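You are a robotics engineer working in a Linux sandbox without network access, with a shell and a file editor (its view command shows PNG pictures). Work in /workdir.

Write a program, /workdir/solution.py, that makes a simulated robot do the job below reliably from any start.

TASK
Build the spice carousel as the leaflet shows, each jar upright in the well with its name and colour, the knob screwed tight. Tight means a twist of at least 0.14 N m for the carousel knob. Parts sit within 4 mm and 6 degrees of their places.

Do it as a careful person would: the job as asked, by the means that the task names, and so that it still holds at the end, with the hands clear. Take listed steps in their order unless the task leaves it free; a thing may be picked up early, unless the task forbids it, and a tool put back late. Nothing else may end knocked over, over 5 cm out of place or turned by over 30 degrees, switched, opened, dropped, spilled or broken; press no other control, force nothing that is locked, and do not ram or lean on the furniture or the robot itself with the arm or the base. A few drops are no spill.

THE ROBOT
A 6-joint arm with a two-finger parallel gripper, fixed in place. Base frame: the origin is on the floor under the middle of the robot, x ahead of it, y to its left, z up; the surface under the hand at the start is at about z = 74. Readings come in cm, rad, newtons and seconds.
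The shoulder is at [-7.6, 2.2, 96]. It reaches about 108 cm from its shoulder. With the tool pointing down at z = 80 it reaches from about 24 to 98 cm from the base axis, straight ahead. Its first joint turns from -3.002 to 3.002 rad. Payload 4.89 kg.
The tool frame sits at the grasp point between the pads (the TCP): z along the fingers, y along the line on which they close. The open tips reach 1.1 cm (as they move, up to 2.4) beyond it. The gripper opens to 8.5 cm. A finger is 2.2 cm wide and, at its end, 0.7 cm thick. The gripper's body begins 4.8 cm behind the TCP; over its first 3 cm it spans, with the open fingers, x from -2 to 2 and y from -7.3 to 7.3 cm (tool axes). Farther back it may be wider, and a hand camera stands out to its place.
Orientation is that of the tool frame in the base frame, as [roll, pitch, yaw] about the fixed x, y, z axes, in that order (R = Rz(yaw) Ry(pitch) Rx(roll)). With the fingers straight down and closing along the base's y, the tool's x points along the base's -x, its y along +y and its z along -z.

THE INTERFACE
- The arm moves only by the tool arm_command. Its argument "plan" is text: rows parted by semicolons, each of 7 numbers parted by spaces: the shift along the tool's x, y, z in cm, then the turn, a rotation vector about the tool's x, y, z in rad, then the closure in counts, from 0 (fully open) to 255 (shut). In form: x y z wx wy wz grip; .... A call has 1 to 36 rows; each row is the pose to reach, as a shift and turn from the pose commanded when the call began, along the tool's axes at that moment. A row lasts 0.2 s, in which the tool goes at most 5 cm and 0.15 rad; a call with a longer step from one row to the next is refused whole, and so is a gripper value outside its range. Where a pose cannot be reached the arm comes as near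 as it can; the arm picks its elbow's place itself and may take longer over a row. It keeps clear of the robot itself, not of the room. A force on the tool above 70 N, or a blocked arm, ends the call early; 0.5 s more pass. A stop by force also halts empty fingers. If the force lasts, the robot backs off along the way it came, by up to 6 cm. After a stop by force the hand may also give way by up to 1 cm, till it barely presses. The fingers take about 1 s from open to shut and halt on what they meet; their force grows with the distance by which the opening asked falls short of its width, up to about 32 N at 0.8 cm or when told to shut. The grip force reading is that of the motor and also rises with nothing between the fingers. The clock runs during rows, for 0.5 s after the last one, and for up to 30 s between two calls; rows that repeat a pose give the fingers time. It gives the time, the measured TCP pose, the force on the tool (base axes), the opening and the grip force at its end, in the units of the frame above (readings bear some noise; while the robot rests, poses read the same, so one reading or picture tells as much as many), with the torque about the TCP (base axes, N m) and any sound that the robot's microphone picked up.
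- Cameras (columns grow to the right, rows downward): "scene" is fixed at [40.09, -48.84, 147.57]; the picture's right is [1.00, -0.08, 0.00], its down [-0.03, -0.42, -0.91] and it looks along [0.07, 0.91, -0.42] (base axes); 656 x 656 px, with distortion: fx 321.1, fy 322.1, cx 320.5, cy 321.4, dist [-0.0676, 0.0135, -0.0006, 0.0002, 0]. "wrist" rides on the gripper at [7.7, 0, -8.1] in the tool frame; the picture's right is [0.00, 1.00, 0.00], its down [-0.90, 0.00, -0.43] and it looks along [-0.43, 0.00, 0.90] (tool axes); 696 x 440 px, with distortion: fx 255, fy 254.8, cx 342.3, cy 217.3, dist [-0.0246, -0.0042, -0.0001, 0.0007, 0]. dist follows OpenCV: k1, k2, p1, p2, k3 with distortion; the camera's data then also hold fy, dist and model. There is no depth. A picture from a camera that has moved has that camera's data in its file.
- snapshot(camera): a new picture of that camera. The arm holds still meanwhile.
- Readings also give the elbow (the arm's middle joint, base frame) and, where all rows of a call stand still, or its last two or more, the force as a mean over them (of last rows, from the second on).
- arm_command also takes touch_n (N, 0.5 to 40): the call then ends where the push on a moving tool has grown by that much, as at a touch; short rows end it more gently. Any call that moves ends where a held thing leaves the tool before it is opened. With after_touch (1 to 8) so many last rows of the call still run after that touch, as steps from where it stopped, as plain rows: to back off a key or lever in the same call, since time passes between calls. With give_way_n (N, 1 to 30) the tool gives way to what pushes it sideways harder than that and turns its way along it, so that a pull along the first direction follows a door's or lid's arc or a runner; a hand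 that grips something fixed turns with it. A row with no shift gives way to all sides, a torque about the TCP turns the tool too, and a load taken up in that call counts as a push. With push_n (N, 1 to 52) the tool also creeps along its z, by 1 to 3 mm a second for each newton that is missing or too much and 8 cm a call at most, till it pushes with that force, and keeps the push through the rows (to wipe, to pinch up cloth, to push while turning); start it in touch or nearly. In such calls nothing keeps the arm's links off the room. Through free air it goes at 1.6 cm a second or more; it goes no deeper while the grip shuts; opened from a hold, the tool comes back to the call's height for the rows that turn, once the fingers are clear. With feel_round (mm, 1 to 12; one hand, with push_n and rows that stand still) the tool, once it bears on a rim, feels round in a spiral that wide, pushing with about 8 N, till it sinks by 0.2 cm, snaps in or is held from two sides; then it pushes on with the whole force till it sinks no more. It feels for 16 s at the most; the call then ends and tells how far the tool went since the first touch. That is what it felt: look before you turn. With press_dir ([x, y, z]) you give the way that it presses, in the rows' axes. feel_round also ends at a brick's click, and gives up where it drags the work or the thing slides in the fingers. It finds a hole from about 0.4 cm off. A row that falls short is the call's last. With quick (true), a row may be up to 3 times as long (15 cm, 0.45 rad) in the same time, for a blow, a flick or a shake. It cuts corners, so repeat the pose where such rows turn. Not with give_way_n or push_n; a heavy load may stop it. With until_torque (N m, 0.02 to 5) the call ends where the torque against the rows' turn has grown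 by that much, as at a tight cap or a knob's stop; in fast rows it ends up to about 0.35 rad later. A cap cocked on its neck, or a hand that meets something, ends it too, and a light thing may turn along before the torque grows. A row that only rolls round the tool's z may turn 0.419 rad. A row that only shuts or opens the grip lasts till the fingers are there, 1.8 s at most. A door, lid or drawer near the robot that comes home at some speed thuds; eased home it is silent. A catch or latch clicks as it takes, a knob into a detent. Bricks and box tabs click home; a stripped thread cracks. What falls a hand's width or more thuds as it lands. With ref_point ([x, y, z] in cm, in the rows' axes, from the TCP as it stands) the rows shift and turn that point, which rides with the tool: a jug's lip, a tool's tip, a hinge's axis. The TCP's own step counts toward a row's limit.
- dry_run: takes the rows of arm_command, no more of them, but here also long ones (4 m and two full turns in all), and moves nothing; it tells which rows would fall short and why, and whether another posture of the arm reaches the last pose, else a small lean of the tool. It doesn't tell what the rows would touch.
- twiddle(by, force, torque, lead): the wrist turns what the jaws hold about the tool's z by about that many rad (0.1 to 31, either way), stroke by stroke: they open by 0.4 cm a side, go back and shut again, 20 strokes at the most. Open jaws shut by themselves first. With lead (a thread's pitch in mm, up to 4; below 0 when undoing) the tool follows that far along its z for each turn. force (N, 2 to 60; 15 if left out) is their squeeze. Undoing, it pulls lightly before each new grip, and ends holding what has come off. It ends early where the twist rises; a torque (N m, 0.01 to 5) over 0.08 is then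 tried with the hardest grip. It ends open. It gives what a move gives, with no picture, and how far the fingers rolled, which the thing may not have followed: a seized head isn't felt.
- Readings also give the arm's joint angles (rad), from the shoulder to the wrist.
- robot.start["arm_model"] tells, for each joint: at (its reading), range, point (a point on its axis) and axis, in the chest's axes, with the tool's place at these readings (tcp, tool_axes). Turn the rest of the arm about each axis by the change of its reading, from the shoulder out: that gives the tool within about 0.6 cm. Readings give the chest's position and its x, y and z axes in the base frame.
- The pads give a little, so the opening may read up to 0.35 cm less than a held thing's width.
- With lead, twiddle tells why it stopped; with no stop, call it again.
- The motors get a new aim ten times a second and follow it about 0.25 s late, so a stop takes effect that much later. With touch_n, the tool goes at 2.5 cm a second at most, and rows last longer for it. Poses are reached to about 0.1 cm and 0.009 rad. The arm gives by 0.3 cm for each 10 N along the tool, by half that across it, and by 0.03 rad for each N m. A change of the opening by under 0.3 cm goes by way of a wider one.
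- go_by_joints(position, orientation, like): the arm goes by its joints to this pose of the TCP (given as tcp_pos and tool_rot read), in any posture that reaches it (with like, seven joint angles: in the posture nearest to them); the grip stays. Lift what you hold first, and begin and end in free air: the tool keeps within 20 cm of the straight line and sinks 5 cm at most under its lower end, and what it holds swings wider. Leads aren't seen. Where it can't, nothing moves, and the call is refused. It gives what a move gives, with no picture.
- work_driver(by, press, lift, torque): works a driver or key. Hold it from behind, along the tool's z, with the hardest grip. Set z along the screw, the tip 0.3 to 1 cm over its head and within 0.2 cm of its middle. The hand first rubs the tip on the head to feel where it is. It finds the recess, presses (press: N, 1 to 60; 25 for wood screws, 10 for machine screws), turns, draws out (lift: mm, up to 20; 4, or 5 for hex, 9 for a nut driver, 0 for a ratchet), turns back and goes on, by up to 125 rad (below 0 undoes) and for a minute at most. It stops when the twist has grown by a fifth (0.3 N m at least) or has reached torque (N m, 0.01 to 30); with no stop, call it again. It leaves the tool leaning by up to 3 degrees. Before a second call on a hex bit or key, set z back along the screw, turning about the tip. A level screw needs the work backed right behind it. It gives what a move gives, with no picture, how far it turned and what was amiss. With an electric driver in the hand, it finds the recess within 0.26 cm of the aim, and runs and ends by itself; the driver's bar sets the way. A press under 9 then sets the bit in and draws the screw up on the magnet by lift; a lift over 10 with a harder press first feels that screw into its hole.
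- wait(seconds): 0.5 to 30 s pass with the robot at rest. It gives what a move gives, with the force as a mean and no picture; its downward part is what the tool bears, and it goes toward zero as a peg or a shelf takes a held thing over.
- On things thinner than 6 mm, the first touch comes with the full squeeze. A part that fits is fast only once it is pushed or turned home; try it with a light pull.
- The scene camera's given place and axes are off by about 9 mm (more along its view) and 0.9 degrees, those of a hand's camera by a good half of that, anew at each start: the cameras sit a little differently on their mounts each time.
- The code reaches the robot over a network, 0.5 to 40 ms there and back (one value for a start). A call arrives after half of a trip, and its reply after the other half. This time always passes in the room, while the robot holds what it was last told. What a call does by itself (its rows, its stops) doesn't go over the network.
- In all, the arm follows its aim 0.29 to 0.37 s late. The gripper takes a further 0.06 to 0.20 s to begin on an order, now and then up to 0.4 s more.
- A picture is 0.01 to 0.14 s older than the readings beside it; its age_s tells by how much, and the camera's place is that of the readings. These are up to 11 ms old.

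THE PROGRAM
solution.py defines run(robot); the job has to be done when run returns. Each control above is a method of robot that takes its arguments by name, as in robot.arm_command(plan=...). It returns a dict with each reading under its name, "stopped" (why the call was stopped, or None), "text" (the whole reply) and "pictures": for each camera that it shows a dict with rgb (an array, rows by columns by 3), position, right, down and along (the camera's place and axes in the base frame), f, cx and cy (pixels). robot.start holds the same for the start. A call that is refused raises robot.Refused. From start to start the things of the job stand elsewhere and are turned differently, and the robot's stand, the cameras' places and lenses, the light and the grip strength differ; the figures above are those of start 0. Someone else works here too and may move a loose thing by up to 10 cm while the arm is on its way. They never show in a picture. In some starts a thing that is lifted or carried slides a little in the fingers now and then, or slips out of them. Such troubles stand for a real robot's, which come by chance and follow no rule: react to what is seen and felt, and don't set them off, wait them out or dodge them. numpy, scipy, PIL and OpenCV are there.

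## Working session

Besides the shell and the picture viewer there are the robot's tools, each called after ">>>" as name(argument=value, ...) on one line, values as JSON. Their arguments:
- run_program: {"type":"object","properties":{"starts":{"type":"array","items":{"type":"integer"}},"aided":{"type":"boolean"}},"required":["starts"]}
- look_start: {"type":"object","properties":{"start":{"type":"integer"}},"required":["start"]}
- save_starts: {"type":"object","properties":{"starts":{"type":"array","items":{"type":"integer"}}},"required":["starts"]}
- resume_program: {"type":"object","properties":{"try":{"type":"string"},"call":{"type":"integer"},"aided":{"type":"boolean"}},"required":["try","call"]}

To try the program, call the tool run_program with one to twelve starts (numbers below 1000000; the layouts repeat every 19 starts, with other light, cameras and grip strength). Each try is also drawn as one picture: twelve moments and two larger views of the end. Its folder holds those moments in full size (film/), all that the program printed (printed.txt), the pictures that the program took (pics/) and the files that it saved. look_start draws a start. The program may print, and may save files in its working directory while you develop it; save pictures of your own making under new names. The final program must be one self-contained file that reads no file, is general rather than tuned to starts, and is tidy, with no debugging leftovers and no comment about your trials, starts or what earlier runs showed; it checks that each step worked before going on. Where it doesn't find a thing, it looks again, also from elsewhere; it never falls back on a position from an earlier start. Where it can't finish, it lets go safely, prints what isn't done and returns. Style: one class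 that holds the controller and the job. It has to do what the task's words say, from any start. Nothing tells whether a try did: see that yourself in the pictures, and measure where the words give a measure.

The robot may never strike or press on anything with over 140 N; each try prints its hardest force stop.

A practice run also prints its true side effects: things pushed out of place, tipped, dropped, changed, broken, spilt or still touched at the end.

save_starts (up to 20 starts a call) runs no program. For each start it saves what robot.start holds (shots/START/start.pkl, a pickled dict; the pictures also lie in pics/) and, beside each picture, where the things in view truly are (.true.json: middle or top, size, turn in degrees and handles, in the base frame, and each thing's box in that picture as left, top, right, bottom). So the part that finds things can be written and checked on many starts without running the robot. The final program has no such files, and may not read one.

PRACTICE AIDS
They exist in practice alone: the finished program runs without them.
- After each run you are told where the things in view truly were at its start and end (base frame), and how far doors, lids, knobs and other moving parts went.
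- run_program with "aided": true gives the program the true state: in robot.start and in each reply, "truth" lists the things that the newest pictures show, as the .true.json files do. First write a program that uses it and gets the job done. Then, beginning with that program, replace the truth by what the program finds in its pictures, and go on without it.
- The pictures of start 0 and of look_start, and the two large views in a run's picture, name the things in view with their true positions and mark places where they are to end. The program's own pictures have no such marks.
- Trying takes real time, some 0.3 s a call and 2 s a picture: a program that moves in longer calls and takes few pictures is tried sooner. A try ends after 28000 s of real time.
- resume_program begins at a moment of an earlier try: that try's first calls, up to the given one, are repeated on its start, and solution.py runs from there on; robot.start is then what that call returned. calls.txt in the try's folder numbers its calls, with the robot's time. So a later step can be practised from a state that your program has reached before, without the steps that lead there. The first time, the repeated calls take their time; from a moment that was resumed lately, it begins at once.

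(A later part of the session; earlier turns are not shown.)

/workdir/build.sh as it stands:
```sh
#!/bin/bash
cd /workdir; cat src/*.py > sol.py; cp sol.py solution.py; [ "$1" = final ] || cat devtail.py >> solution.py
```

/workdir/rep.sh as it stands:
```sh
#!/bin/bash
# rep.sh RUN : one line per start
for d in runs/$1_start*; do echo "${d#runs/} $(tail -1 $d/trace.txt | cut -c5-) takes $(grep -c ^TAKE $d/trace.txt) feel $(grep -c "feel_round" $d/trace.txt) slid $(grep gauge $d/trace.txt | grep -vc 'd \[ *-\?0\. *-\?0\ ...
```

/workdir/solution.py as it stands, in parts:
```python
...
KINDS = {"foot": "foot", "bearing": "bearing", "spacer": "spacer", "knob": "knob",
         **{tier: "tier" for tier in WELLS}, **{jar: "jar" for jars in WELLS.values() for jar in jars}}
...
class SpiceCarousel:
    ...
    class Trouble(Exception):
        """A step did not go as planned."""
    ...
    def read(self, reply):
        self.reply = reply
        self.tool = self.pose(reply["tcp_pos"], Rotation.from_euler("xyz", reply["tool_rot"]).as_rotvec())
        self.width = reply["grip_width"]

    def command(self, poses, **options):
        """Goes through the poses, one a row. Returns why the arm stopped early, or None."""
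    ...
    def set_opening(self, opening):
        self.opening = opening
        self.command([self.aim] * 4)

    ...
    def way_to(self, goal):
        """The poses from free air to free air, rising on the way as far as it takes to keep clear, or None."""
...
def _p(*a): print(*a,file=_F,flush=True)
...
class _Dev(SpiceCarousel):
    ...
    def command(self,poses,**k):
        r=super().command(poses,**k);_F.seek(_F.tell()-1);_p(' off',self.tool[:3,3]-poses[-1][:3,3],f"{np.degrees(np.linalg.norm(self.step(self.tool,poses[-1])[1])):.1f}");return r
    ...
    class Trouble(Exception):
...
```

>>> run_program(starts=[111,116,117,118,119,120,121,130])

```text
start 111: the program ran to its end; ended at 1053 s after 472 calls; force stops 0; side effects: none; picture: runs/024_start111/film.png
truly, at the start (base frame, cm): carousel foot middle [53.3, 25.0, 85.3], turned -131.0 degrees; brass bearing middle [56.7, 43.0, 76.0], turned 73.0 degrees; spacer tube middle [42.4, 29.8, 78.8], turned 152.0 degrees; thyme jar middle [78.6, 8.6, 78.9], turned 49.0 degrees; sage jar middle [76.3, 15.6, 78.9], turned 63.0 degrees; mint jar middle [73.3, 23.2, 78.9], turned -149.0 degrees; rosemary jar middle [72.1, 43.0, 78.9], turned -147.0 degrees; garlic jar middle [58.8, 12.9, 78.9], turned -156.0 degrees; pepper jar middle [79.7, 31.3, 78.9], turned 51.0 degrees; walnut tier middle [37.0, 40.5, 77.4], turned -45.0 degrees; paprika jar middle [91.9, 12.8, 78.8], turned -111.0 degrees; cumin jar middle [100.9, 16.7, 76.0], turned 53.0 degrees; turmeric jar middle [70.4, -2.2, 78.9], turned -50.0 degrees; cloves jar middle [63.1, 2.5, 78.9], turned -67.0 degrees; sumac jar middle [67.0, 17.5, 78.9], turned 75.0 degrees; juniper jar middle [86.3, 27.3, 78.9], turned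 36.0 degrees
truly, at the end (base frame, cm): sage jar middle [57.3, 29.2, 82.5], turned 13.0 degrees; mint jar middle [51.9, 30.7, 82.5], turned -50.0 degrees; rosemary jar middle [47.7, 26.7, 82.5], turned 153.0 degrees; garlic jar middle [49.2, 21.3, 82.5], turned -176.0 degrees; walnut tier middle [53.2, 25.2, 80.6], turned -46.0 degrees; paprika jar middle [58.6, 23.7, 93.7], turned -166.0 degrees; cumin jar middle [57.1, 29.1, 93.7], turned 83.0 degrees; turmeric jar middle [51.7, 30.6, 93.7], turned 1.0 degrees; cloves jar middle [47.6, 26.7, 93.7], turned -67.0 degrees; sumac jar middle [49.1, 21.1, 93.7], turned 94.0 degrees; juniper jar middle [54.6, 19.7, 93.7], turned 120.0 degrees; bamboo tier middle [53.2, 25.2, 91.8], turned -45.0 degrees; carousel knob middle [53.2, 25.2, 97.3], turned -55.0 degrees; large beech board middle [60.4, 30.8, 74.7], turned -45.0 degrees
Setback: the parts are not where they were.
The carousel is built and its knob is tight.

start 116: the program ran to its end; ended at 966 s after 439 calls; force stops 0; side effects: none; picture: runs/024_start116/film.png
truly, at the start (base frame, cm): carousel foot middle [46.3, 56.5, 85.3], turned -1.0 degrees; brass bearing middle [39.4, 33.4, 75.4], turned -70.0 degrees; spacer tube middle [74.3, 40.7, 78.8], turned 61.0 degrees; thyme jar middle [68.4, 34.9, 78.9], turned -128.0 degrees; sage jar middle [67.7, 42.6, 78.9], turned -169.0 degrees; mint jar middle [56.9, 64.5, 78.9], turned 105.0 degrees; rosemary jar middle [76.5, 34.6, 78.9], turned -93.0 degrees; garlic jar middle [48.5, 71.2, 78.9], turned 124.0 degrees; pepper jar middle [68.8, 63.4, 78.9], turned -164.0 degrees; walnut tier middle [22.7, 44.6, 77.4], turned -1.0 degrees; paprika jar middle [35.2, 50.5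, 78.9], turned -10.0 degrees; cumin jar middle [59.7, 56.1, 78.9], turned -172.0 degrees; turmeric jar middle [75.0, 58.8, 78.9], turned -2.0 degrees; cloves jar middle [81.2, 68.2, 78.8], turned 48.0 degrees; sumac jar middle [59.1, 42.6, 78.9], turned 178.0 degrees; juniper jar middle [71.5, 48.9, 78.9], turned -79.0 degrees
truly, at the end (base frame, cm): carousel foot middle [46.3, 56.5, 85.3], turned -1.0 degrees; spacer tube middle [46.3, 56.5, 86.2], turned 80.0 degrees; thyme jar middle [51.1, 59.3, 82.5], turned -8.0 degrees; sage jar middle [46.3, 62.2, 82.5], turned 128.0 degrees; mint jar middle [41.2, 59.4, 82.5], turned -87.0 degrees; rosemary jar middle [41.1, 53.8, 82.5], turned -73.0 degrees; garlic jar middle [46.1, 50.9, 82.5], turned -126.0 degrees; pepper jar middle [51.0, 53.5, 82.5], turned -174.0 degrees; walnut tier middle [46.2, 56.5, 80.6], turned -1.0 degrees; paprika jar middle [51.2, 59.3, 93.7], turned -12.0 degrees; cumin jar middle [46.4, 62.2, 93.7], turned 146.0 degrees; turmeric jar middle [41.2, 59.5, 93.7], turned -83.0 degrees; cloves jar middle [41.1, 53.8, 93.7], turned 151.0 degrees; sumac jar middle [46.0, 50.9, 93.7], turned -143.0 degrees; juniper jar middle [50.9, 53.5, 93.7], turned -100.0 degrees; bamboo tier middle [46.2, 56.5, 91.8], turned -2.0 degrees
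The carousel is built and its knob is tight.

start 117: the program ran to its end; ended at 877 s after 406 calls; force stops 0; side effects: none; picture: runs/024_start117/film.png
truly, at the start (base frame, cm): carousel foot middle [46.4, 54.1, 85.3], turned 8.0 degrees; brass bearing middle [41.7, 26.3, 76.0], turned 109.0 degrees; spacer tube middle [46.8, 25.9, 78.8], turned -35.0 degrees; thyme jar middle [49.3, 42.4, 78.9], turned 96.0 degrees; sage jar middle [67.9, 40.6, 78.9], turned -50.0 degrees; mint jar middle [60.4, 46.5, 78.9], turned -5.0 degrees; rosemary jar middle [64.8, 27.7, 78.9], turned 56.0 degrees; garlic jar middle [67.1, 49.0, 78.9], turned -121.0 degrees; pepper jar middle [73.4, 26.1, 78.9], turned -172.0 degrees; walnut tier middle [22.5, 34.8, 77.4], turned 0.0 degrees; paprika jar middle [78.2, 61.2, 78.9], turned 20.0 degrees; cumin jar middle [59.3, 62.2, 78.9], turned -14.0 degrees; turmeric jar middle [57.1, 40.7, 78.9], turned -6.0 degrees; cloves jar middle [42.1, 37.2, 78.9], turned -120.0 degrees; sumac jar middle [53.1, 25.7, 78.9], turned -11.0 degrees; juniper jar middle [76.2, 52.8, 78.9], turned 94.0 degrees
truly, at the end (base frame, cm): carousel foot middle [46.4, 54.1, 85.3], turned 8.0 degrees; spacer tube middle [46.4, 54.1, 86.2], turned -5.0 degrees; thyme jar middle [51.3, 57.0, 82.5], turned 138.0 degrees; sage jar middle [46.2, 59.6, 82.5], turned -51.0 degrees; mint jar middle [41.5, 56.7, 82.5], turned 136.0 degrees; rosemary jar middle [41.6, 51.1, 82.5], turned 118.0 degrees; garlic jar middle [46.4, 48.3, 82.5], turned -60.0 degrees; pepper jar middle [51.3, 51.3, 82.5], turned 178.0 degrees; walnut tier middle [46.4, 54.0, 80.6], turned 1.0 degrees; paprika jar middle [51.2, 56.9, 93.7], turned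 20.0 degrees; cumin jar middle [46.2, 59.7, 93.7], turned 57.0 degrees; turmeric jar middle [41.5, 56.7, 93.7], turned 114.0 degrees; cloves jar middle [41.6, 51.0, 93.7], turned -29.0 degrees; sumac jar middle [46.5, 48.3, 93.7], turned 83.0 degrees; juniper jar middle [51.4, 51.2, 93.7], turned 75.0 degrees; bamboo tier middle [46.4, 54.0, 91.8], turned 1.0 degrees
The carousel is built and its knob is tight.

start 118: the program ran to its end; ended at 1109 s after 513 calls; force stops 0; side effects: none; picture: runs/024_start118/film.png
truly, at the start (base frame, cm): carousel foot middle [80.9, 37.2, 85.3], turned 141.0 degrees; brass bearing middle [77.3, 15.6, 76.0], turned -109.0 degrees; spacer tube middle [63.4, 11.2, 78.8], turned 156.0 degrees; thyme jar middle [101.0, 14.4, 78.9], turned 98.0 degrees; sage jar middle [70.1, 21.1, 78.9], turned -60.0 degrees; mint jar middle [97.8, 26.9, 78.9], turned -151.0 degrees; rosemary jar middle [83.5, 22.4, 78.9], turned 112.0 degrees; garlic jar middle [73.8, 2.7, 78.9], turned -53.0 degrees; pepper jar middle [56.5, 17.5, 78.9], turned -112.0 degrees; walnut tier middle [51.1, 33.4, 77.4], turned -45.0 degrees; paprika jar middle [92.7, 21.6, 78.9], turned 60.0 degrees; cumin jar middle [93.8, 4.3, 78.9], turned 128.0 degrees; turmeric jar middle [86.3, -9.5, 78.9], turned -67.0 degrees; cloves jar middle [109.2, 13.2, 77.3], turned -152.0 degrees; sumac jar middle [105.4, 19.7, 78.9], turned 125.0 degrees; juniper jar middle [89.4, 27.2, 78.9], turned -57.0 degrees
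truly, at the end (base frame, cm): carousel foot middle [80.9, 37.2, 85.3], turned 141.0 degrees; spacer tube middle [80.9, 37.2, 86.2], turned -154.0 degrees; thyme jar middle [86.2, 35.7, 82.5], turned -172.0 degrees; sage jar middle [84.9, 41.1, 82.5], turned -82.0 degrees; mint jar middle [79.5, 42.7, 82.5], turned 148.0 degrees; rosemary jar middle [75.5, 38.7, 82.5], turned 91.0 degrees; garlic jar middle [76.7, 33.3, 82.5], turned 60.0 degrees; pepper jar middle [82.2, 31.7, 82.5], turned 7.0 degrees; walnut tier middle [80.8, 37.2, 80.6], turned -46.0 degrees; paprika jar middle [86.2, 35.6, 93.7], turned 48.0 degrees; cumin jar middle [84.8, 41.2, 93.7], turned 108.0 degrees; turmeric jar middle [79.4, 42.7, 93.7], turned 80.0 degrees; cloves jar middle [75.3, 38.7, 93.7], turned 21.0 degrees; sumac jar middle [76.7, 33.3, 93.7], turned 124.0 degrees; juniper jar middle [82.2, 31.7, 93.7], turned -107.0 degrees; bamboo tier middle [80.8, 37.2, 91.8], turned -46.0 degrees
Setback: stopped in row 10: the held thing left the tool; the commanded pose is now the measured one.
Setback: the cumin cannot be put down as it sits in the hand.
The carousel is built and its knob is tight.

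start 119: the program ran to its end; ended at 1180 s after 542 calls; force stops 0; side effects: none; picture: runs/024_start119/film.png
truly, at the start (base frame, cm): carousel foot middle [46.0, 52.0, 85.3], turned 0.0 degrees; brass bearing middle [57.1, 39.5, 76.0], turned 2.0 degrees; spacer tube middle [49.2, 40.9, 78.8], turned -152.0 degrees; thyme jar middle [67.6, 38.0, 78.9], turned 7.0 degrees; sage jar middle [45.1, 34.4, 78.9], turned 11.0 degrees; mint jar middle [75.9, 61.1, 78.9], turned -69.0 degrees; rosemary jar middle [57.5, 32.9, 78.9], turned -82.0 degrees; garlic jar middle [82.5, 57.2, 77.2], turned -84.0 degrees; pepper jar middle [63.4, 45.6, 78.9], turned -166.0 degrees; walnut tier middle [27.0, 38.2, 77.4], turned 97.0 degrees; paprika jar middle [60.5, 53.4, 78.9], turned 7.0 degrees; cumin jar middle [84.1, 68.5, 76.0], turned 98.0 degrees; turmeric jar middle [77.4, 42.6, 78.9], turned 124.0 degrees; cloves jar middle [53.2, 63.1, 78.9], turned -31.0 degrees; sumac jar middle [78.9, 32.5, 78.9], turned -57.0 degrees; juniper jar middle [64.5, 62.2, 78.9], turned 87.0 degrees
truly, at the end (base frame, cm): carousel foot middle [46.0, 52.0, 85.3], turned 0.0 degrees; spacer tube middle [46.1, 52.0, 86.2], turned -140.0 degrees; mint jar middle [41.1, 54.6, 82.5], turned -139.0 degrees; rosemary jar middle [41.1, 49.0, 82.5], turned -21.0 degrees; garlic jar middle [46.1, 46.3, 82.5], turned 13.0 degrees; pepper jar middle [51.0, 49.2, 82.5], turned -165.0 degrees; walnut tier middle [46.0, 51.9, 80.6], turned 1.0 degrees; paprika jar middle [51.0, 54.8, 93.7], turned 47.0 degrees; cumin jar middle [45.9, 57.6, 93.7], turned 94.0 degrees; turmeric jar middle [41.0, 54.7, 93.7], turned 64.0 degrees; cloves jar middle [41.0, 49.1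, 93.7], turned 30.0 degrees; sumac jar middle [46.1, 46.3, 93.7], turned -5.0 degrees; juniper jar middle [50.9, 49.0, 93.7], turned 56.0 degrees; bamboo tier middle [46.0, 51.9, 91.8], turned 0.0 degrees; carousel knob middle [46.0, 52.0, 97.3], turned 113.0 degrees; large beech board middle [46.0, 49.5, 74.7], turned 0.0 degrees
The carousel is built and its knob is tight.

start 120: the program ran to its end; ended at 1095 s after 498 calls; force stops 0; side effects: none; picture: runs/024_start120/film.png
truly, at the start (base frame, cm): carousel foot middle [70.4, 18.3, 85.3], turned -98.0 degrees; brass bearing middle [84.8, 16.2, 75.5], turned 3.0 degrees; spacer tube middle [45.4, 4.5, 78.8], turned 91.0 degrees; thyme jar middle [57.4, -1.5, 78.9], turned 72.0 degrees; sage jar middle [82.6, 25.3, 78.9], turned -49.0 degrees; mint jar middle [60.1, -13.2, 78.9], turned 122.0 degrees; rosemary jar middle [48.0, 20.1, 78.9], turned 64.0 degrees; garlic jar middle [76.9, -3.3, 78.9], turned -5.0 degrees; pepper jar middle [71.6, -17.5, 77.2], turned -172.0 degrees; walnut tier middle [54.8, 42.5, 77.4], turned -90.0 degrees; paprika jar middle [49.2, -5.6, 78.9], turned -55.0 degrees; cumin jar middle [59.0, 4.3, 78.9], turned 178.0 degrees; turmeric jar middle [88.2, -16.0, 76.0], turned 128.0 degrees; cloves jar middle [83.2, -4.0, 78.9], turned 42.0 degrees; sumac jar middle [56.5, 11.9, 78.9], turned -87.0 degrees; juniper jar middle [83.1, 8.0, 78.9], turned -108.0 degrees
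truly, at the end (base frame, cm): carousel foot middle [70.4, 18.3, 85.3], turned -98.0 degrees; mint jar middle [73.0, 23.4, 82.5], turned 113.0 degrees; rosemary jar middle [67.3, 23.2, 82.5], turned 5.0 degrees; garlic jar middle [64.6, 18.2, 82.5], turned 56.0 degrees; walnut tier middle [70.3, 18.3, 80.6], turned -88.0 degrees; paprika jar middle [73.1, 13.2, 93.7], turned -64.0 degrees; cumin jar middle [76.0, 18.3, 93.7], turned -111.0 degrees; turmeric jar middle [73.1, 23.2, 93.7], turned -122.0 degrees; cloves jar middle [67.4, 23.2, 93.7], turned 162.0 degrees; sumac jar middle [64.6, 18.4, 93.7], turned -57.0 degrees; juniper jar middle [67.4, 13.4, 93.7], turned 112.0 degrees; bamboo tier middle [70.3, 18.3, 91.8], turned -91.0 degrees; carousel knob middle [70.4, 18.3, 97.3], turned -120.0 degrees; large beech board middle [64.5, 19.0, 74.7], turned -90.0 degrees; spice carousel leaflet middle [101.0, 7.9, 87.3], turned -81.0 degrees
The carousel is built and its knob is tight.

start 121: the program ran to its end; ended at 1100 s after 483 calls; force stops 0; side effects: none; picture: runs/024_start121/film.png
truly, at the start (base frame, cm): carousel foot middle [42.0, 59.3, 85.3], turned -85.0 degrees; brass bearing middle [35.3, 29.1, 75.4], turned 148.0 degrees; spacer tube middle [55.1, 31.4, 78.8], turned -149.0 degrees; thyme jar middle [74.1, 67.3, 78.9], turned -33.0 degrees; sage jar middle [81.4, 39.2, 78.1], turned 93.0 degrees; mint jar middle [54.2, 60.2, 78.9], turned 166.0 degrees; rosemary jar middle [50.2, 44.6, 78.9], turned -18.0 degrees; garlic jar middle [60.5, 61.1, 78.9], turned 0.0 degrees; pepper jar middle [66.7, 52.3, 78.9], turned 0.0 degrees; walnut tier middle [22.5, 39.8, 77.4], turned 0.0 degrees; paprika jar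 middle [36.6, 37.0, 78.9], turned 83.0 degrees; cumin jar middle [53.5, 66.6, 78.9], turned -178.0 degrees; turmeric jar middle [73.0, 34.3, 78.9], turned -17.0 degrees; cloves jar middle [57.3, 45.0, 78.9], turned -47.0 degrees; sumac jar middle [73.7, 42.3, 78.9], turned 82.0 degrees; juniper jar middle [66.9, 35.8, 78.9], turned -168.0 degrees
truly, at the end (base frame, cm): mint jar middle [37.2, 62.2, 82.5], turned -155.0 degrees; rosemary jar middle [37.1, 56.5, 82.5], turned -117.0 degrees; garlic jar middle [41.9, 53.6, 82.5], turned 89.0 degrees; walnut tier middle [42.0, 59.3, 80.6], turned -1.0 degrees; paprika jar middle [47.0, 62.0, 93.7], turned 73.0 degrees; cumin jar middle [42.0, 64.9, 93.7], turned 113.0 degrees; turmeric jar middle [37.1, 62.0, 93.7], turned 44.0 degrees; cloves jar middle [37.1, 56.3, 93.7], turned 55.0 degrees; sumac jar middle [42.0, 53.6, 93.7], turned 42.0 degrees; juniper jar middle [47.0, 56.4, 93.7], turned 113.0 degrees; bamboo tier middle [42.0, 59.3, 91.8], turned 0.0 degrees; carousel knob middle [42.1, 59.4, 97.3], turned -167.0 degrees; large beech board middle [46.0, 49.5, 74.7], turned 0.0 degrees; short oak bar middle [23.0, 72.0, 75.1], turned 0.0 degrees; spice carousel leaflet middle [59.5, 88.0, 87.3], turned 9.0 degrees
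Setback: the parts are not where they were.
The carousel is built and its knob is tight.

start 130: the program ran to its end; ended at 1003 s after 454 calls; force stops 0; side effects: none; picture: runs/024_start130/film.png
truly, at the start (base frame, cm): carousel foot middle [53.3, 25.0, 85.3], turned -130.0 degrees; brass bearing middle [56.7, 43.0, 76.0], turned 74.0 degrees; spacer tube middle [42.4, 29.8, 78.8], turned 152.0 degrees; thyme jar middle [78.6, 8.6, 78.9], turned 49.0 degrees; sage jar middle [76.3, 15.6, 78.9], turned 64.0 degrees; mint jar middle [73.3, 23.2, 78.9], turned -149.0 degrees; rosemary jar middle [72.1, 43.0, 78.9], turned -147.0 degrees; garlic jar middle [58.8, 12.9, 78.9], turned -156.0 degrees; pepper jar middle [79.7, 31.3, 78.9], turned 52.0 degrees; walnut tier middle [37.0, 40.5, 77.4], turned -45.0 degrees; paprika jar middle [91.9, 12.8, 78.8], turned -111.0 degrees; cumin jar middle [100.9, 16.7, 76.0], turned 53.0 degrees; turmeric jar middle [70.4, -2.2, 78.9], turned -50.0 degrees; cloves jar middle [63.1, 2.5, 78.9], turned -67.0 degrees; sumac jar middle [67.0, 17.5, 78.9], turned 75.0 degrees; juniper jar middle [86.3, 27.3, 78.9], turned 36.0 degrees
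truly, at the end (base frame, cm): carousel foot middle [53.3, 25.0, 85.3], turned -131.0 degrees; thyme jar middle [58.9, 23.4, 82.5], turned 132.0 degrees; rosemary jar middle [48.0, 26.5, 82.5], turned 153.0 degrees; garlic jar middle [49.3, 21.1, 82.5], turned -178.0 degrees; pepper jar middle [54.7, 19.6, 82.5], turned -31.0 degrees; walnut tier middle [53.4, 25.0, 80.6], turned -46.0 degrees; paprika jar middle [58.7, 23.7, 93.7], turned -37.0 degrees; cumin jar middle [57.3, 29.1, 93.7], turned 124.0 degrees; turmeric jar middle [51.8, 30.4, 93.7], turned 1.0 degrees; cloves jar middle [47.7, 26.4, 93.7], turned -66.0 degrees; sumac jar middle [49.3, 20.8, 93.7], turned 93.0 degrees; juniper jar middle [55.0, 19.5, 93.7], turned -52.0 degrees; bamboo tier middle [53.3, 25.0, 91.8], turned -44.0 degrees; carousel knob middle [53.3, 25.0, 97.3], turned 105.0 degrees; large beech board middle [60.5, 30.8, 74.7], turned -45.0 degrees
The carousel is built and its knob is tight.
```

```bash
cd /workdir; ./rep.sh 024; grep -n "^TAKE\|^FIND\|^TROUBLE" runs/024_start118/trace.txt | sed 's/  */ /g' | cut -c1-130 | sed -n 2,50p
```

```text
024_start111 real 1297 cpu 122 MB 367 takes 20 feel 2 slid 3
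     sage #125  the parts are not where they were
024_start116 real 1218 cpu 124 MB 398 takes 18 feel 0 slid 4
024_start117 real 1071 cpu 67 MB 348 takes 17 feel 0 slid 1
024_start118 real 1368 cpu 157 MB 392 takes 21 feel 0 slid 4
     spacer #245  the held thing left the tool; the commanded 
     cumin #305  the cumin cannot be put down as it sits in t
024_start119 real 1449 cpu 193 MB 384 takes 23 feel 0 slid 4
024_start120 real 1411 cpu 207 MB 405 takes 20 feel 0 slid 5
024_start121 real 1473 cpu 234 MB 408 takes 20 feel 1 slid 7
     bamboo #306  the parts are not where they were
024_start130 real 1224 cpu 115 MB 367 takes 19 feel 0 slid 6
82:FIND [('cloves', 0.69, [109.0, 13.4, 77.1], 0.07)] missing []
83:TAKE bearing cost 3.2 lean 40 tilt 40 goal [80.87 37.22 77.01] [0. 0. 1.] span 3.4
113:TAKE walnut tier cost 2.3 lean 40 tilt 40 goal [80.94 37.3 78.45] [0. 0. 1.] span 2.8
143:TAKE sage cost 0.3 lean 0 tilt 0 goal [84.81 41.43 78.91] [0. 0. 1.] span 4.0
172:TAKE thyme cost 0.7 lean 16 tilt 16 goal [86.33 35.92 78.79] [0.01 0. 1. ] span 4.0
201:TAKE mint cost 0.6 lean 16 tilt 16 goal [79.25 42.82 78.89] [ 0. -0. 1.] span 4.0
230:TAKE pepper cost 0.3 lean 8 tilt 8 goal [82.44 31.69 78.96] [0.01 0.02 1. ] span 4.0
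259:TAKE rosemary cost 0.3 lean 8 tilt 8 goal [75.27 38.65 79.05] [0.03 0.01 1. ] span 4.0
288:TAKE garlic cost 1.3 lean 8 tilt 8 goal [76.83 33.19 78.93] [0. 0.01 1. ] span 4.0
317:TAKE spacer cost 1.3 lean 8 tilt 8 goal [80.94 37.3 82.65] [0. 0. 1.] span 2.4
334:TROUBLE stopped in row 10: the held thing left the tool; the commanded pose is now the measured one
348:FIND [('spacer', 0.89, [68.1, 14.2, 78.7], 1.0)] missing []
350:TAKE spacer cost 1.3 lean 8 tilt 8 goal [80.94 37.3 82.65] [0. 0. 1.] span 2.4
379:TAKE bamboo tier cost 0.2 lean 0 tilt 0 goal [80.94 37.3 89.65] [0. 0. 1.] span 2.8
408:TAKE cumin cost 0.1 lean 8 tilt 8 goal [84.86 41.33 90.06] [0. 0. 1.] span 4.0
423:TROUBLE the cumin cannot be put down as it sits in the hand
435:FIND [] missing []
455:TAKE cumin cost 0.1 lean 8 tilt 8 goal [84.86 41.33 90.06] [0. 0. 1.] span 4.0
484:TAKE paprika cost 0.7 lean 16 tilt 16 goal [86.35 35.77 90. ] [0.02 0.01 1. ] span 4.0
519:TAKE turmeric cost 0.2 lean 8 tilt 8 goal [79.29 42.83 90.05] [0.03 0.01 1. ] span 4.0
548:TAKE juniper cost 0.5 lean 16 tilt 16 goal [82.18 31.71 90.15] [0.02 0.02 1. ] span 4.0
577:TAKE sumac cost 1.5 lean 32 tilt 32 goal [76.69 33.25 90.42] [0.06 0.02 1. ] span 4.0
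606:TAKE cloves cost 7.7 lean 90 tilt 41 goal [87.44 -6.19 77.3 ] [-1. 0. 0.] STOPOVER span 7.2
633:TAKE cloves cost 3.3 lean 48 tilt 42 goal [67.57 10.08 75.3 ] [0. 0. 1.] STOPOVER span 4.0
660:TAKE cloves cost 0.4 lean 0 tilt 0 goal [75.37 38.9 90.09] [-0. 0. 1.] span 4.0
689:TAKE knob cost 0.2 lean 0 tilt 0 goal [80.94 37.3 93.85] [0. 0. 1.] span 3.4
```

```bash
cd /workdir && sed -n '326,336p;416,423p;440,454p;496,506p' runs/024_start118/trace.txt | sed 's/  */ /g' | cut -c1-150
```

```text
 #240 arm_ 8 {'touch_n': 4} t 462.7 [63.33, 11.46, 83.45] F [0.5, 0.4, 0.7] w 4.36 off [ 0.06 0.02 -0.02] 0.3
 #241 arm_ 4 t 464.8 [63.33, 11.46, 83.46] F [-0.3, 0.1, 0.1] w 2.48 off [ 0.04 0.02 -0.01] 0.2
 #242 arm_ 6 {'touch_n': 12} t 466.6 [63.36, 11.4, 86.48] F [0.0, 0.5, -0.9] w 2.48 off [ 0.05 -0.05 0.02] 0.1
 #243 arm_ 4 t 468.0 [63.32, 11.44, 91.95] F [-0.7, -0.1, -0.1] w 2.48 off [ 0.01 -0.01 -0.01] 0.1
 #244 snap 83
 gauge spacer a0.94 m0.42 at [63.27 11.23 87.24] tilt 0.2 d [-0. 0. -0.] [0. 0. 0.]
 #245 arm_ 15 t 470.6 [74.95, 21.13, 99.63] F [-0.4, 0.0, -0.6] w 0.09 stopped in row 10: the held thing left the tool
 TEXT ['heard: thud', 'stopped in row 10: the held thing left the tool; the commanded pose is now the measured one'] off [ -5.9 -16.44 -4.99] 11.7
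TROUBLE stopped in row 10: the held thing left the tool; the commanded pose is now the measured one
 #246 arm_ 4 t 472.6 [74.9, 20.96, 99.63] F [0.1, 0.3, 1.1] w 3.22 off [-0.05 -0.17 0. ] 0.1
 #247 arm_ 1 {'touch_n': 15} t 473.4 [74.9, 20.96, 99.63] F [-0.3, 0.4, 0.1] w 3.22 off [-0.03 -0.12 -0. ] 0.1
 follow True cumin a0.92 m1.02 at [93.83 4.37 78.85] tilt 0.0
 #301 arm_ 8 {'touch_n': 4} t 566.4 [93.79, 4.42, 81.19] F [-0.1, 0.5, 0.3] w 5.92 off [-0.02 0.09 -0.01] 0.4
 #302 arm_ 4 t 568.4 [93.79, 4.43, 81.22] F [0.3, 0.0, 1.1] w 3.94 off [-0.01 0.08 0.02] 0.3
 #303 arm_ 6 {'touch_n': 12} t 570.2 [93.79, 4.4, 84.13] F [-1.0, -0.3, -0.3] w 3.94 off [-0.01 0.02 -0.07] 0.3
 #304 arm_ 4 t 571.6 [93.74, 4.5, 89.6] F [0.5, 0.0, -1.1] w 3.94 off [-0.06 0.12 -0.13] 0.3
 #305 snap 102
 gauge cumin a0.89 m0.36 at [93.58 4.52 84.52] tilt 1.6 d [0.54 0.15 2.69] [-1.29 -0.95 0.2 ]
TROUBLE the cumin cannot be put down as it sits in the hand
 follow True cloves a0.61 m2.07 at [109.08 13.42 77.13] tilt 86.1
 #317 snap 108
 gauge cumin a0.92 m0.36 at [87.46 13.61 96.41] tilt 33.2 d [ 0. -0. -0.] [0. 0. 0.]
 #318 arm_ 8 t 593.2 [71.9, 7.15, 92.53] F [0.7, 0.2, -0.6] w 3.94 off [ 0.1 -0.09 0.02] 0.3
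 #319 arm_ 7 {'touch_n': 6} t 596.4 [71.81, 7.22, 86.12] F [-0.1, 0.1, -1.3] w 3.94 off [-0.03 -0.03 -0.05] 0.3
 #320 snap 109
 gauge cumin a0.89 m0.36 at [71.76 7.3 81.04] tilt 0.3 d [-0. -0. -0.] [-0. -0. 0.]
 #321 arm_ 1 {'touch_n': 6} t 597.4 [71.83, 7.22, 86.21] F [0.0, 0.1, -0.9] w 3.94 off [-0.01 -0.03 0.04] 0.3
 #322 arm_ 7 {'touch_n': 5} t 599.5 [71.83, 7.25, 84.47] F [0.1, 0.1, -1.3] w 3.94 off [-0.01 0.01 -0.04] 0.1
 #323 arm_ 19 {'touch_n': 3} t 601.5 [71.87, 7.24, 84.03] F [1.0, 0.0, 0.8] w 3.94 stopped in row 8: TOUCH off [ 0.03 -0.01 1.02] 0.1
 #324 arm_ 4 t 603.4 [71.91, 7.16, 84.03] F [-0.4, -0.3, 0.0] w 4.77 off [ 0.04 -0.08 0. ] 0.0
 #325 arm_ 5 t 605.0 [71.8, 7.15, 87.59] F [0.3, -0.1, -0.4] w 4.77 off [-0.02 -0.08 0.06] 0.0
 #326 snap 110
 #327 arm_ 3 t 606.2 [71.98, 7.08, 92.49] F [0.3, -0.2, 0.0] w 4.77 off [ 0.16 -0.15 -0.04] 0.0
 follow True cumin a0.86 m0.50 at [71.73 7.27 78.9 ] tilt 0.0
 #354 arm_ 4 t 652.6 [92.61, 21.22, 91.21] F [-0.4, -0.2, -0.2] w 3.97 off [-0.05 -0.03 0.03] 0.3
 #355 snap 118
 gauge paprika a0.84 m0.35 at [92.58 21.71 87.41] tilt 0.4 d [ 0. -0. -0.] [0. 0. 0.]
 #356 arm_ 10 t 655.5 [86.36, 35.47, 106.02] F [-0.5, 0.0, -1.3] w 3.97 off [-0.14 0.07 0.11] 0.3
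 #357 arm_ 7 {'touch_n': 6} t 658.8 [86.45, 35.44, 99.2] F [-0.3, -0.5, -0.7] w 3.97 off [ 0.01 0.03 -0.01] 0.3
 #358 snap 119
 gauge paprika a0.80 m0.35 at [86.43 35.91 95.41] tilt 1.1 d [ 0. -0. -0.] [0. 0. 0.]
 follow True bamboo tier a0.90 m0.66 at [80.85 37.3 91.82] tilt 1.5 yaw -44.4
 #359 arm_ 5 t 660.7 [86.52, 35.45, 105.82] F [0.6, 0.1, -0.8] w 3.97 off [ 0.02 0.04 -0.08] 0.2
 #360 arm_ 2 t 661.7 [86.48, 35.51, 105.95] F [0.7, 0.1, -1.8] w 3.97 off [ 0.06 -0.03 0.01] 0.1
 #361 arm_ 7 {'touch_n': 6} t 665.0 [86.36, 35.61, 99.3] F [-0.8, -0.2, 0.0] w 3.97 off [-0.01 0.06 0.06] 0.2
```

```bash
cd /workdir && rm -rf src_b024; cp -r src src_b024; cat > faults2.py <<'E'

# ---- fault injection (dev only): lets go of a few parts on the way
_carry,_travel,_init=_Dev.carry,_Dev.travel,_Dev.__init__
def _i(self,robot):
    _init(self,robot)
    self.rng=np.random.default_rng(int(np.asarray(robot.start['pictures']['wrist']['rgb']).sum()))
    self.faults=set(self.rng.choice(list(KINDS)[1:],4,replace=False).tolist());self.now=None;_p('FAULTS',self.faults)
def _c(self,goal,final):
    self.now=self.held.name in self.faults;self.faults.discard(self.held.name)
    return _carry(self,goal,final)
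def _t(self,goal):
    f,self.now=self.now,None
    if f and self.held:
        w=self.way_to(goal);k=int(self.rng.uniform(.1,1)*len(w))+1;_p('FAULT',self.held.name,k,len(w));self.command(w[:k])
        self.set_opening(self.width+1.5);self.set_opening(0);raise self.Trouble('INJECTED')
    _travel(self,goal)
_Dev.carry,_Dev.travel,_Dev.__init__=_c,_t,_i
_print=print
def print(s):
    if not s.startswith('Setback'): _print(s)
E
./build.sh; cat faults2.py >> solution.py; python -c "import ast;ast.parse(open('solution.py').read())"
```

```text
(no output)
```

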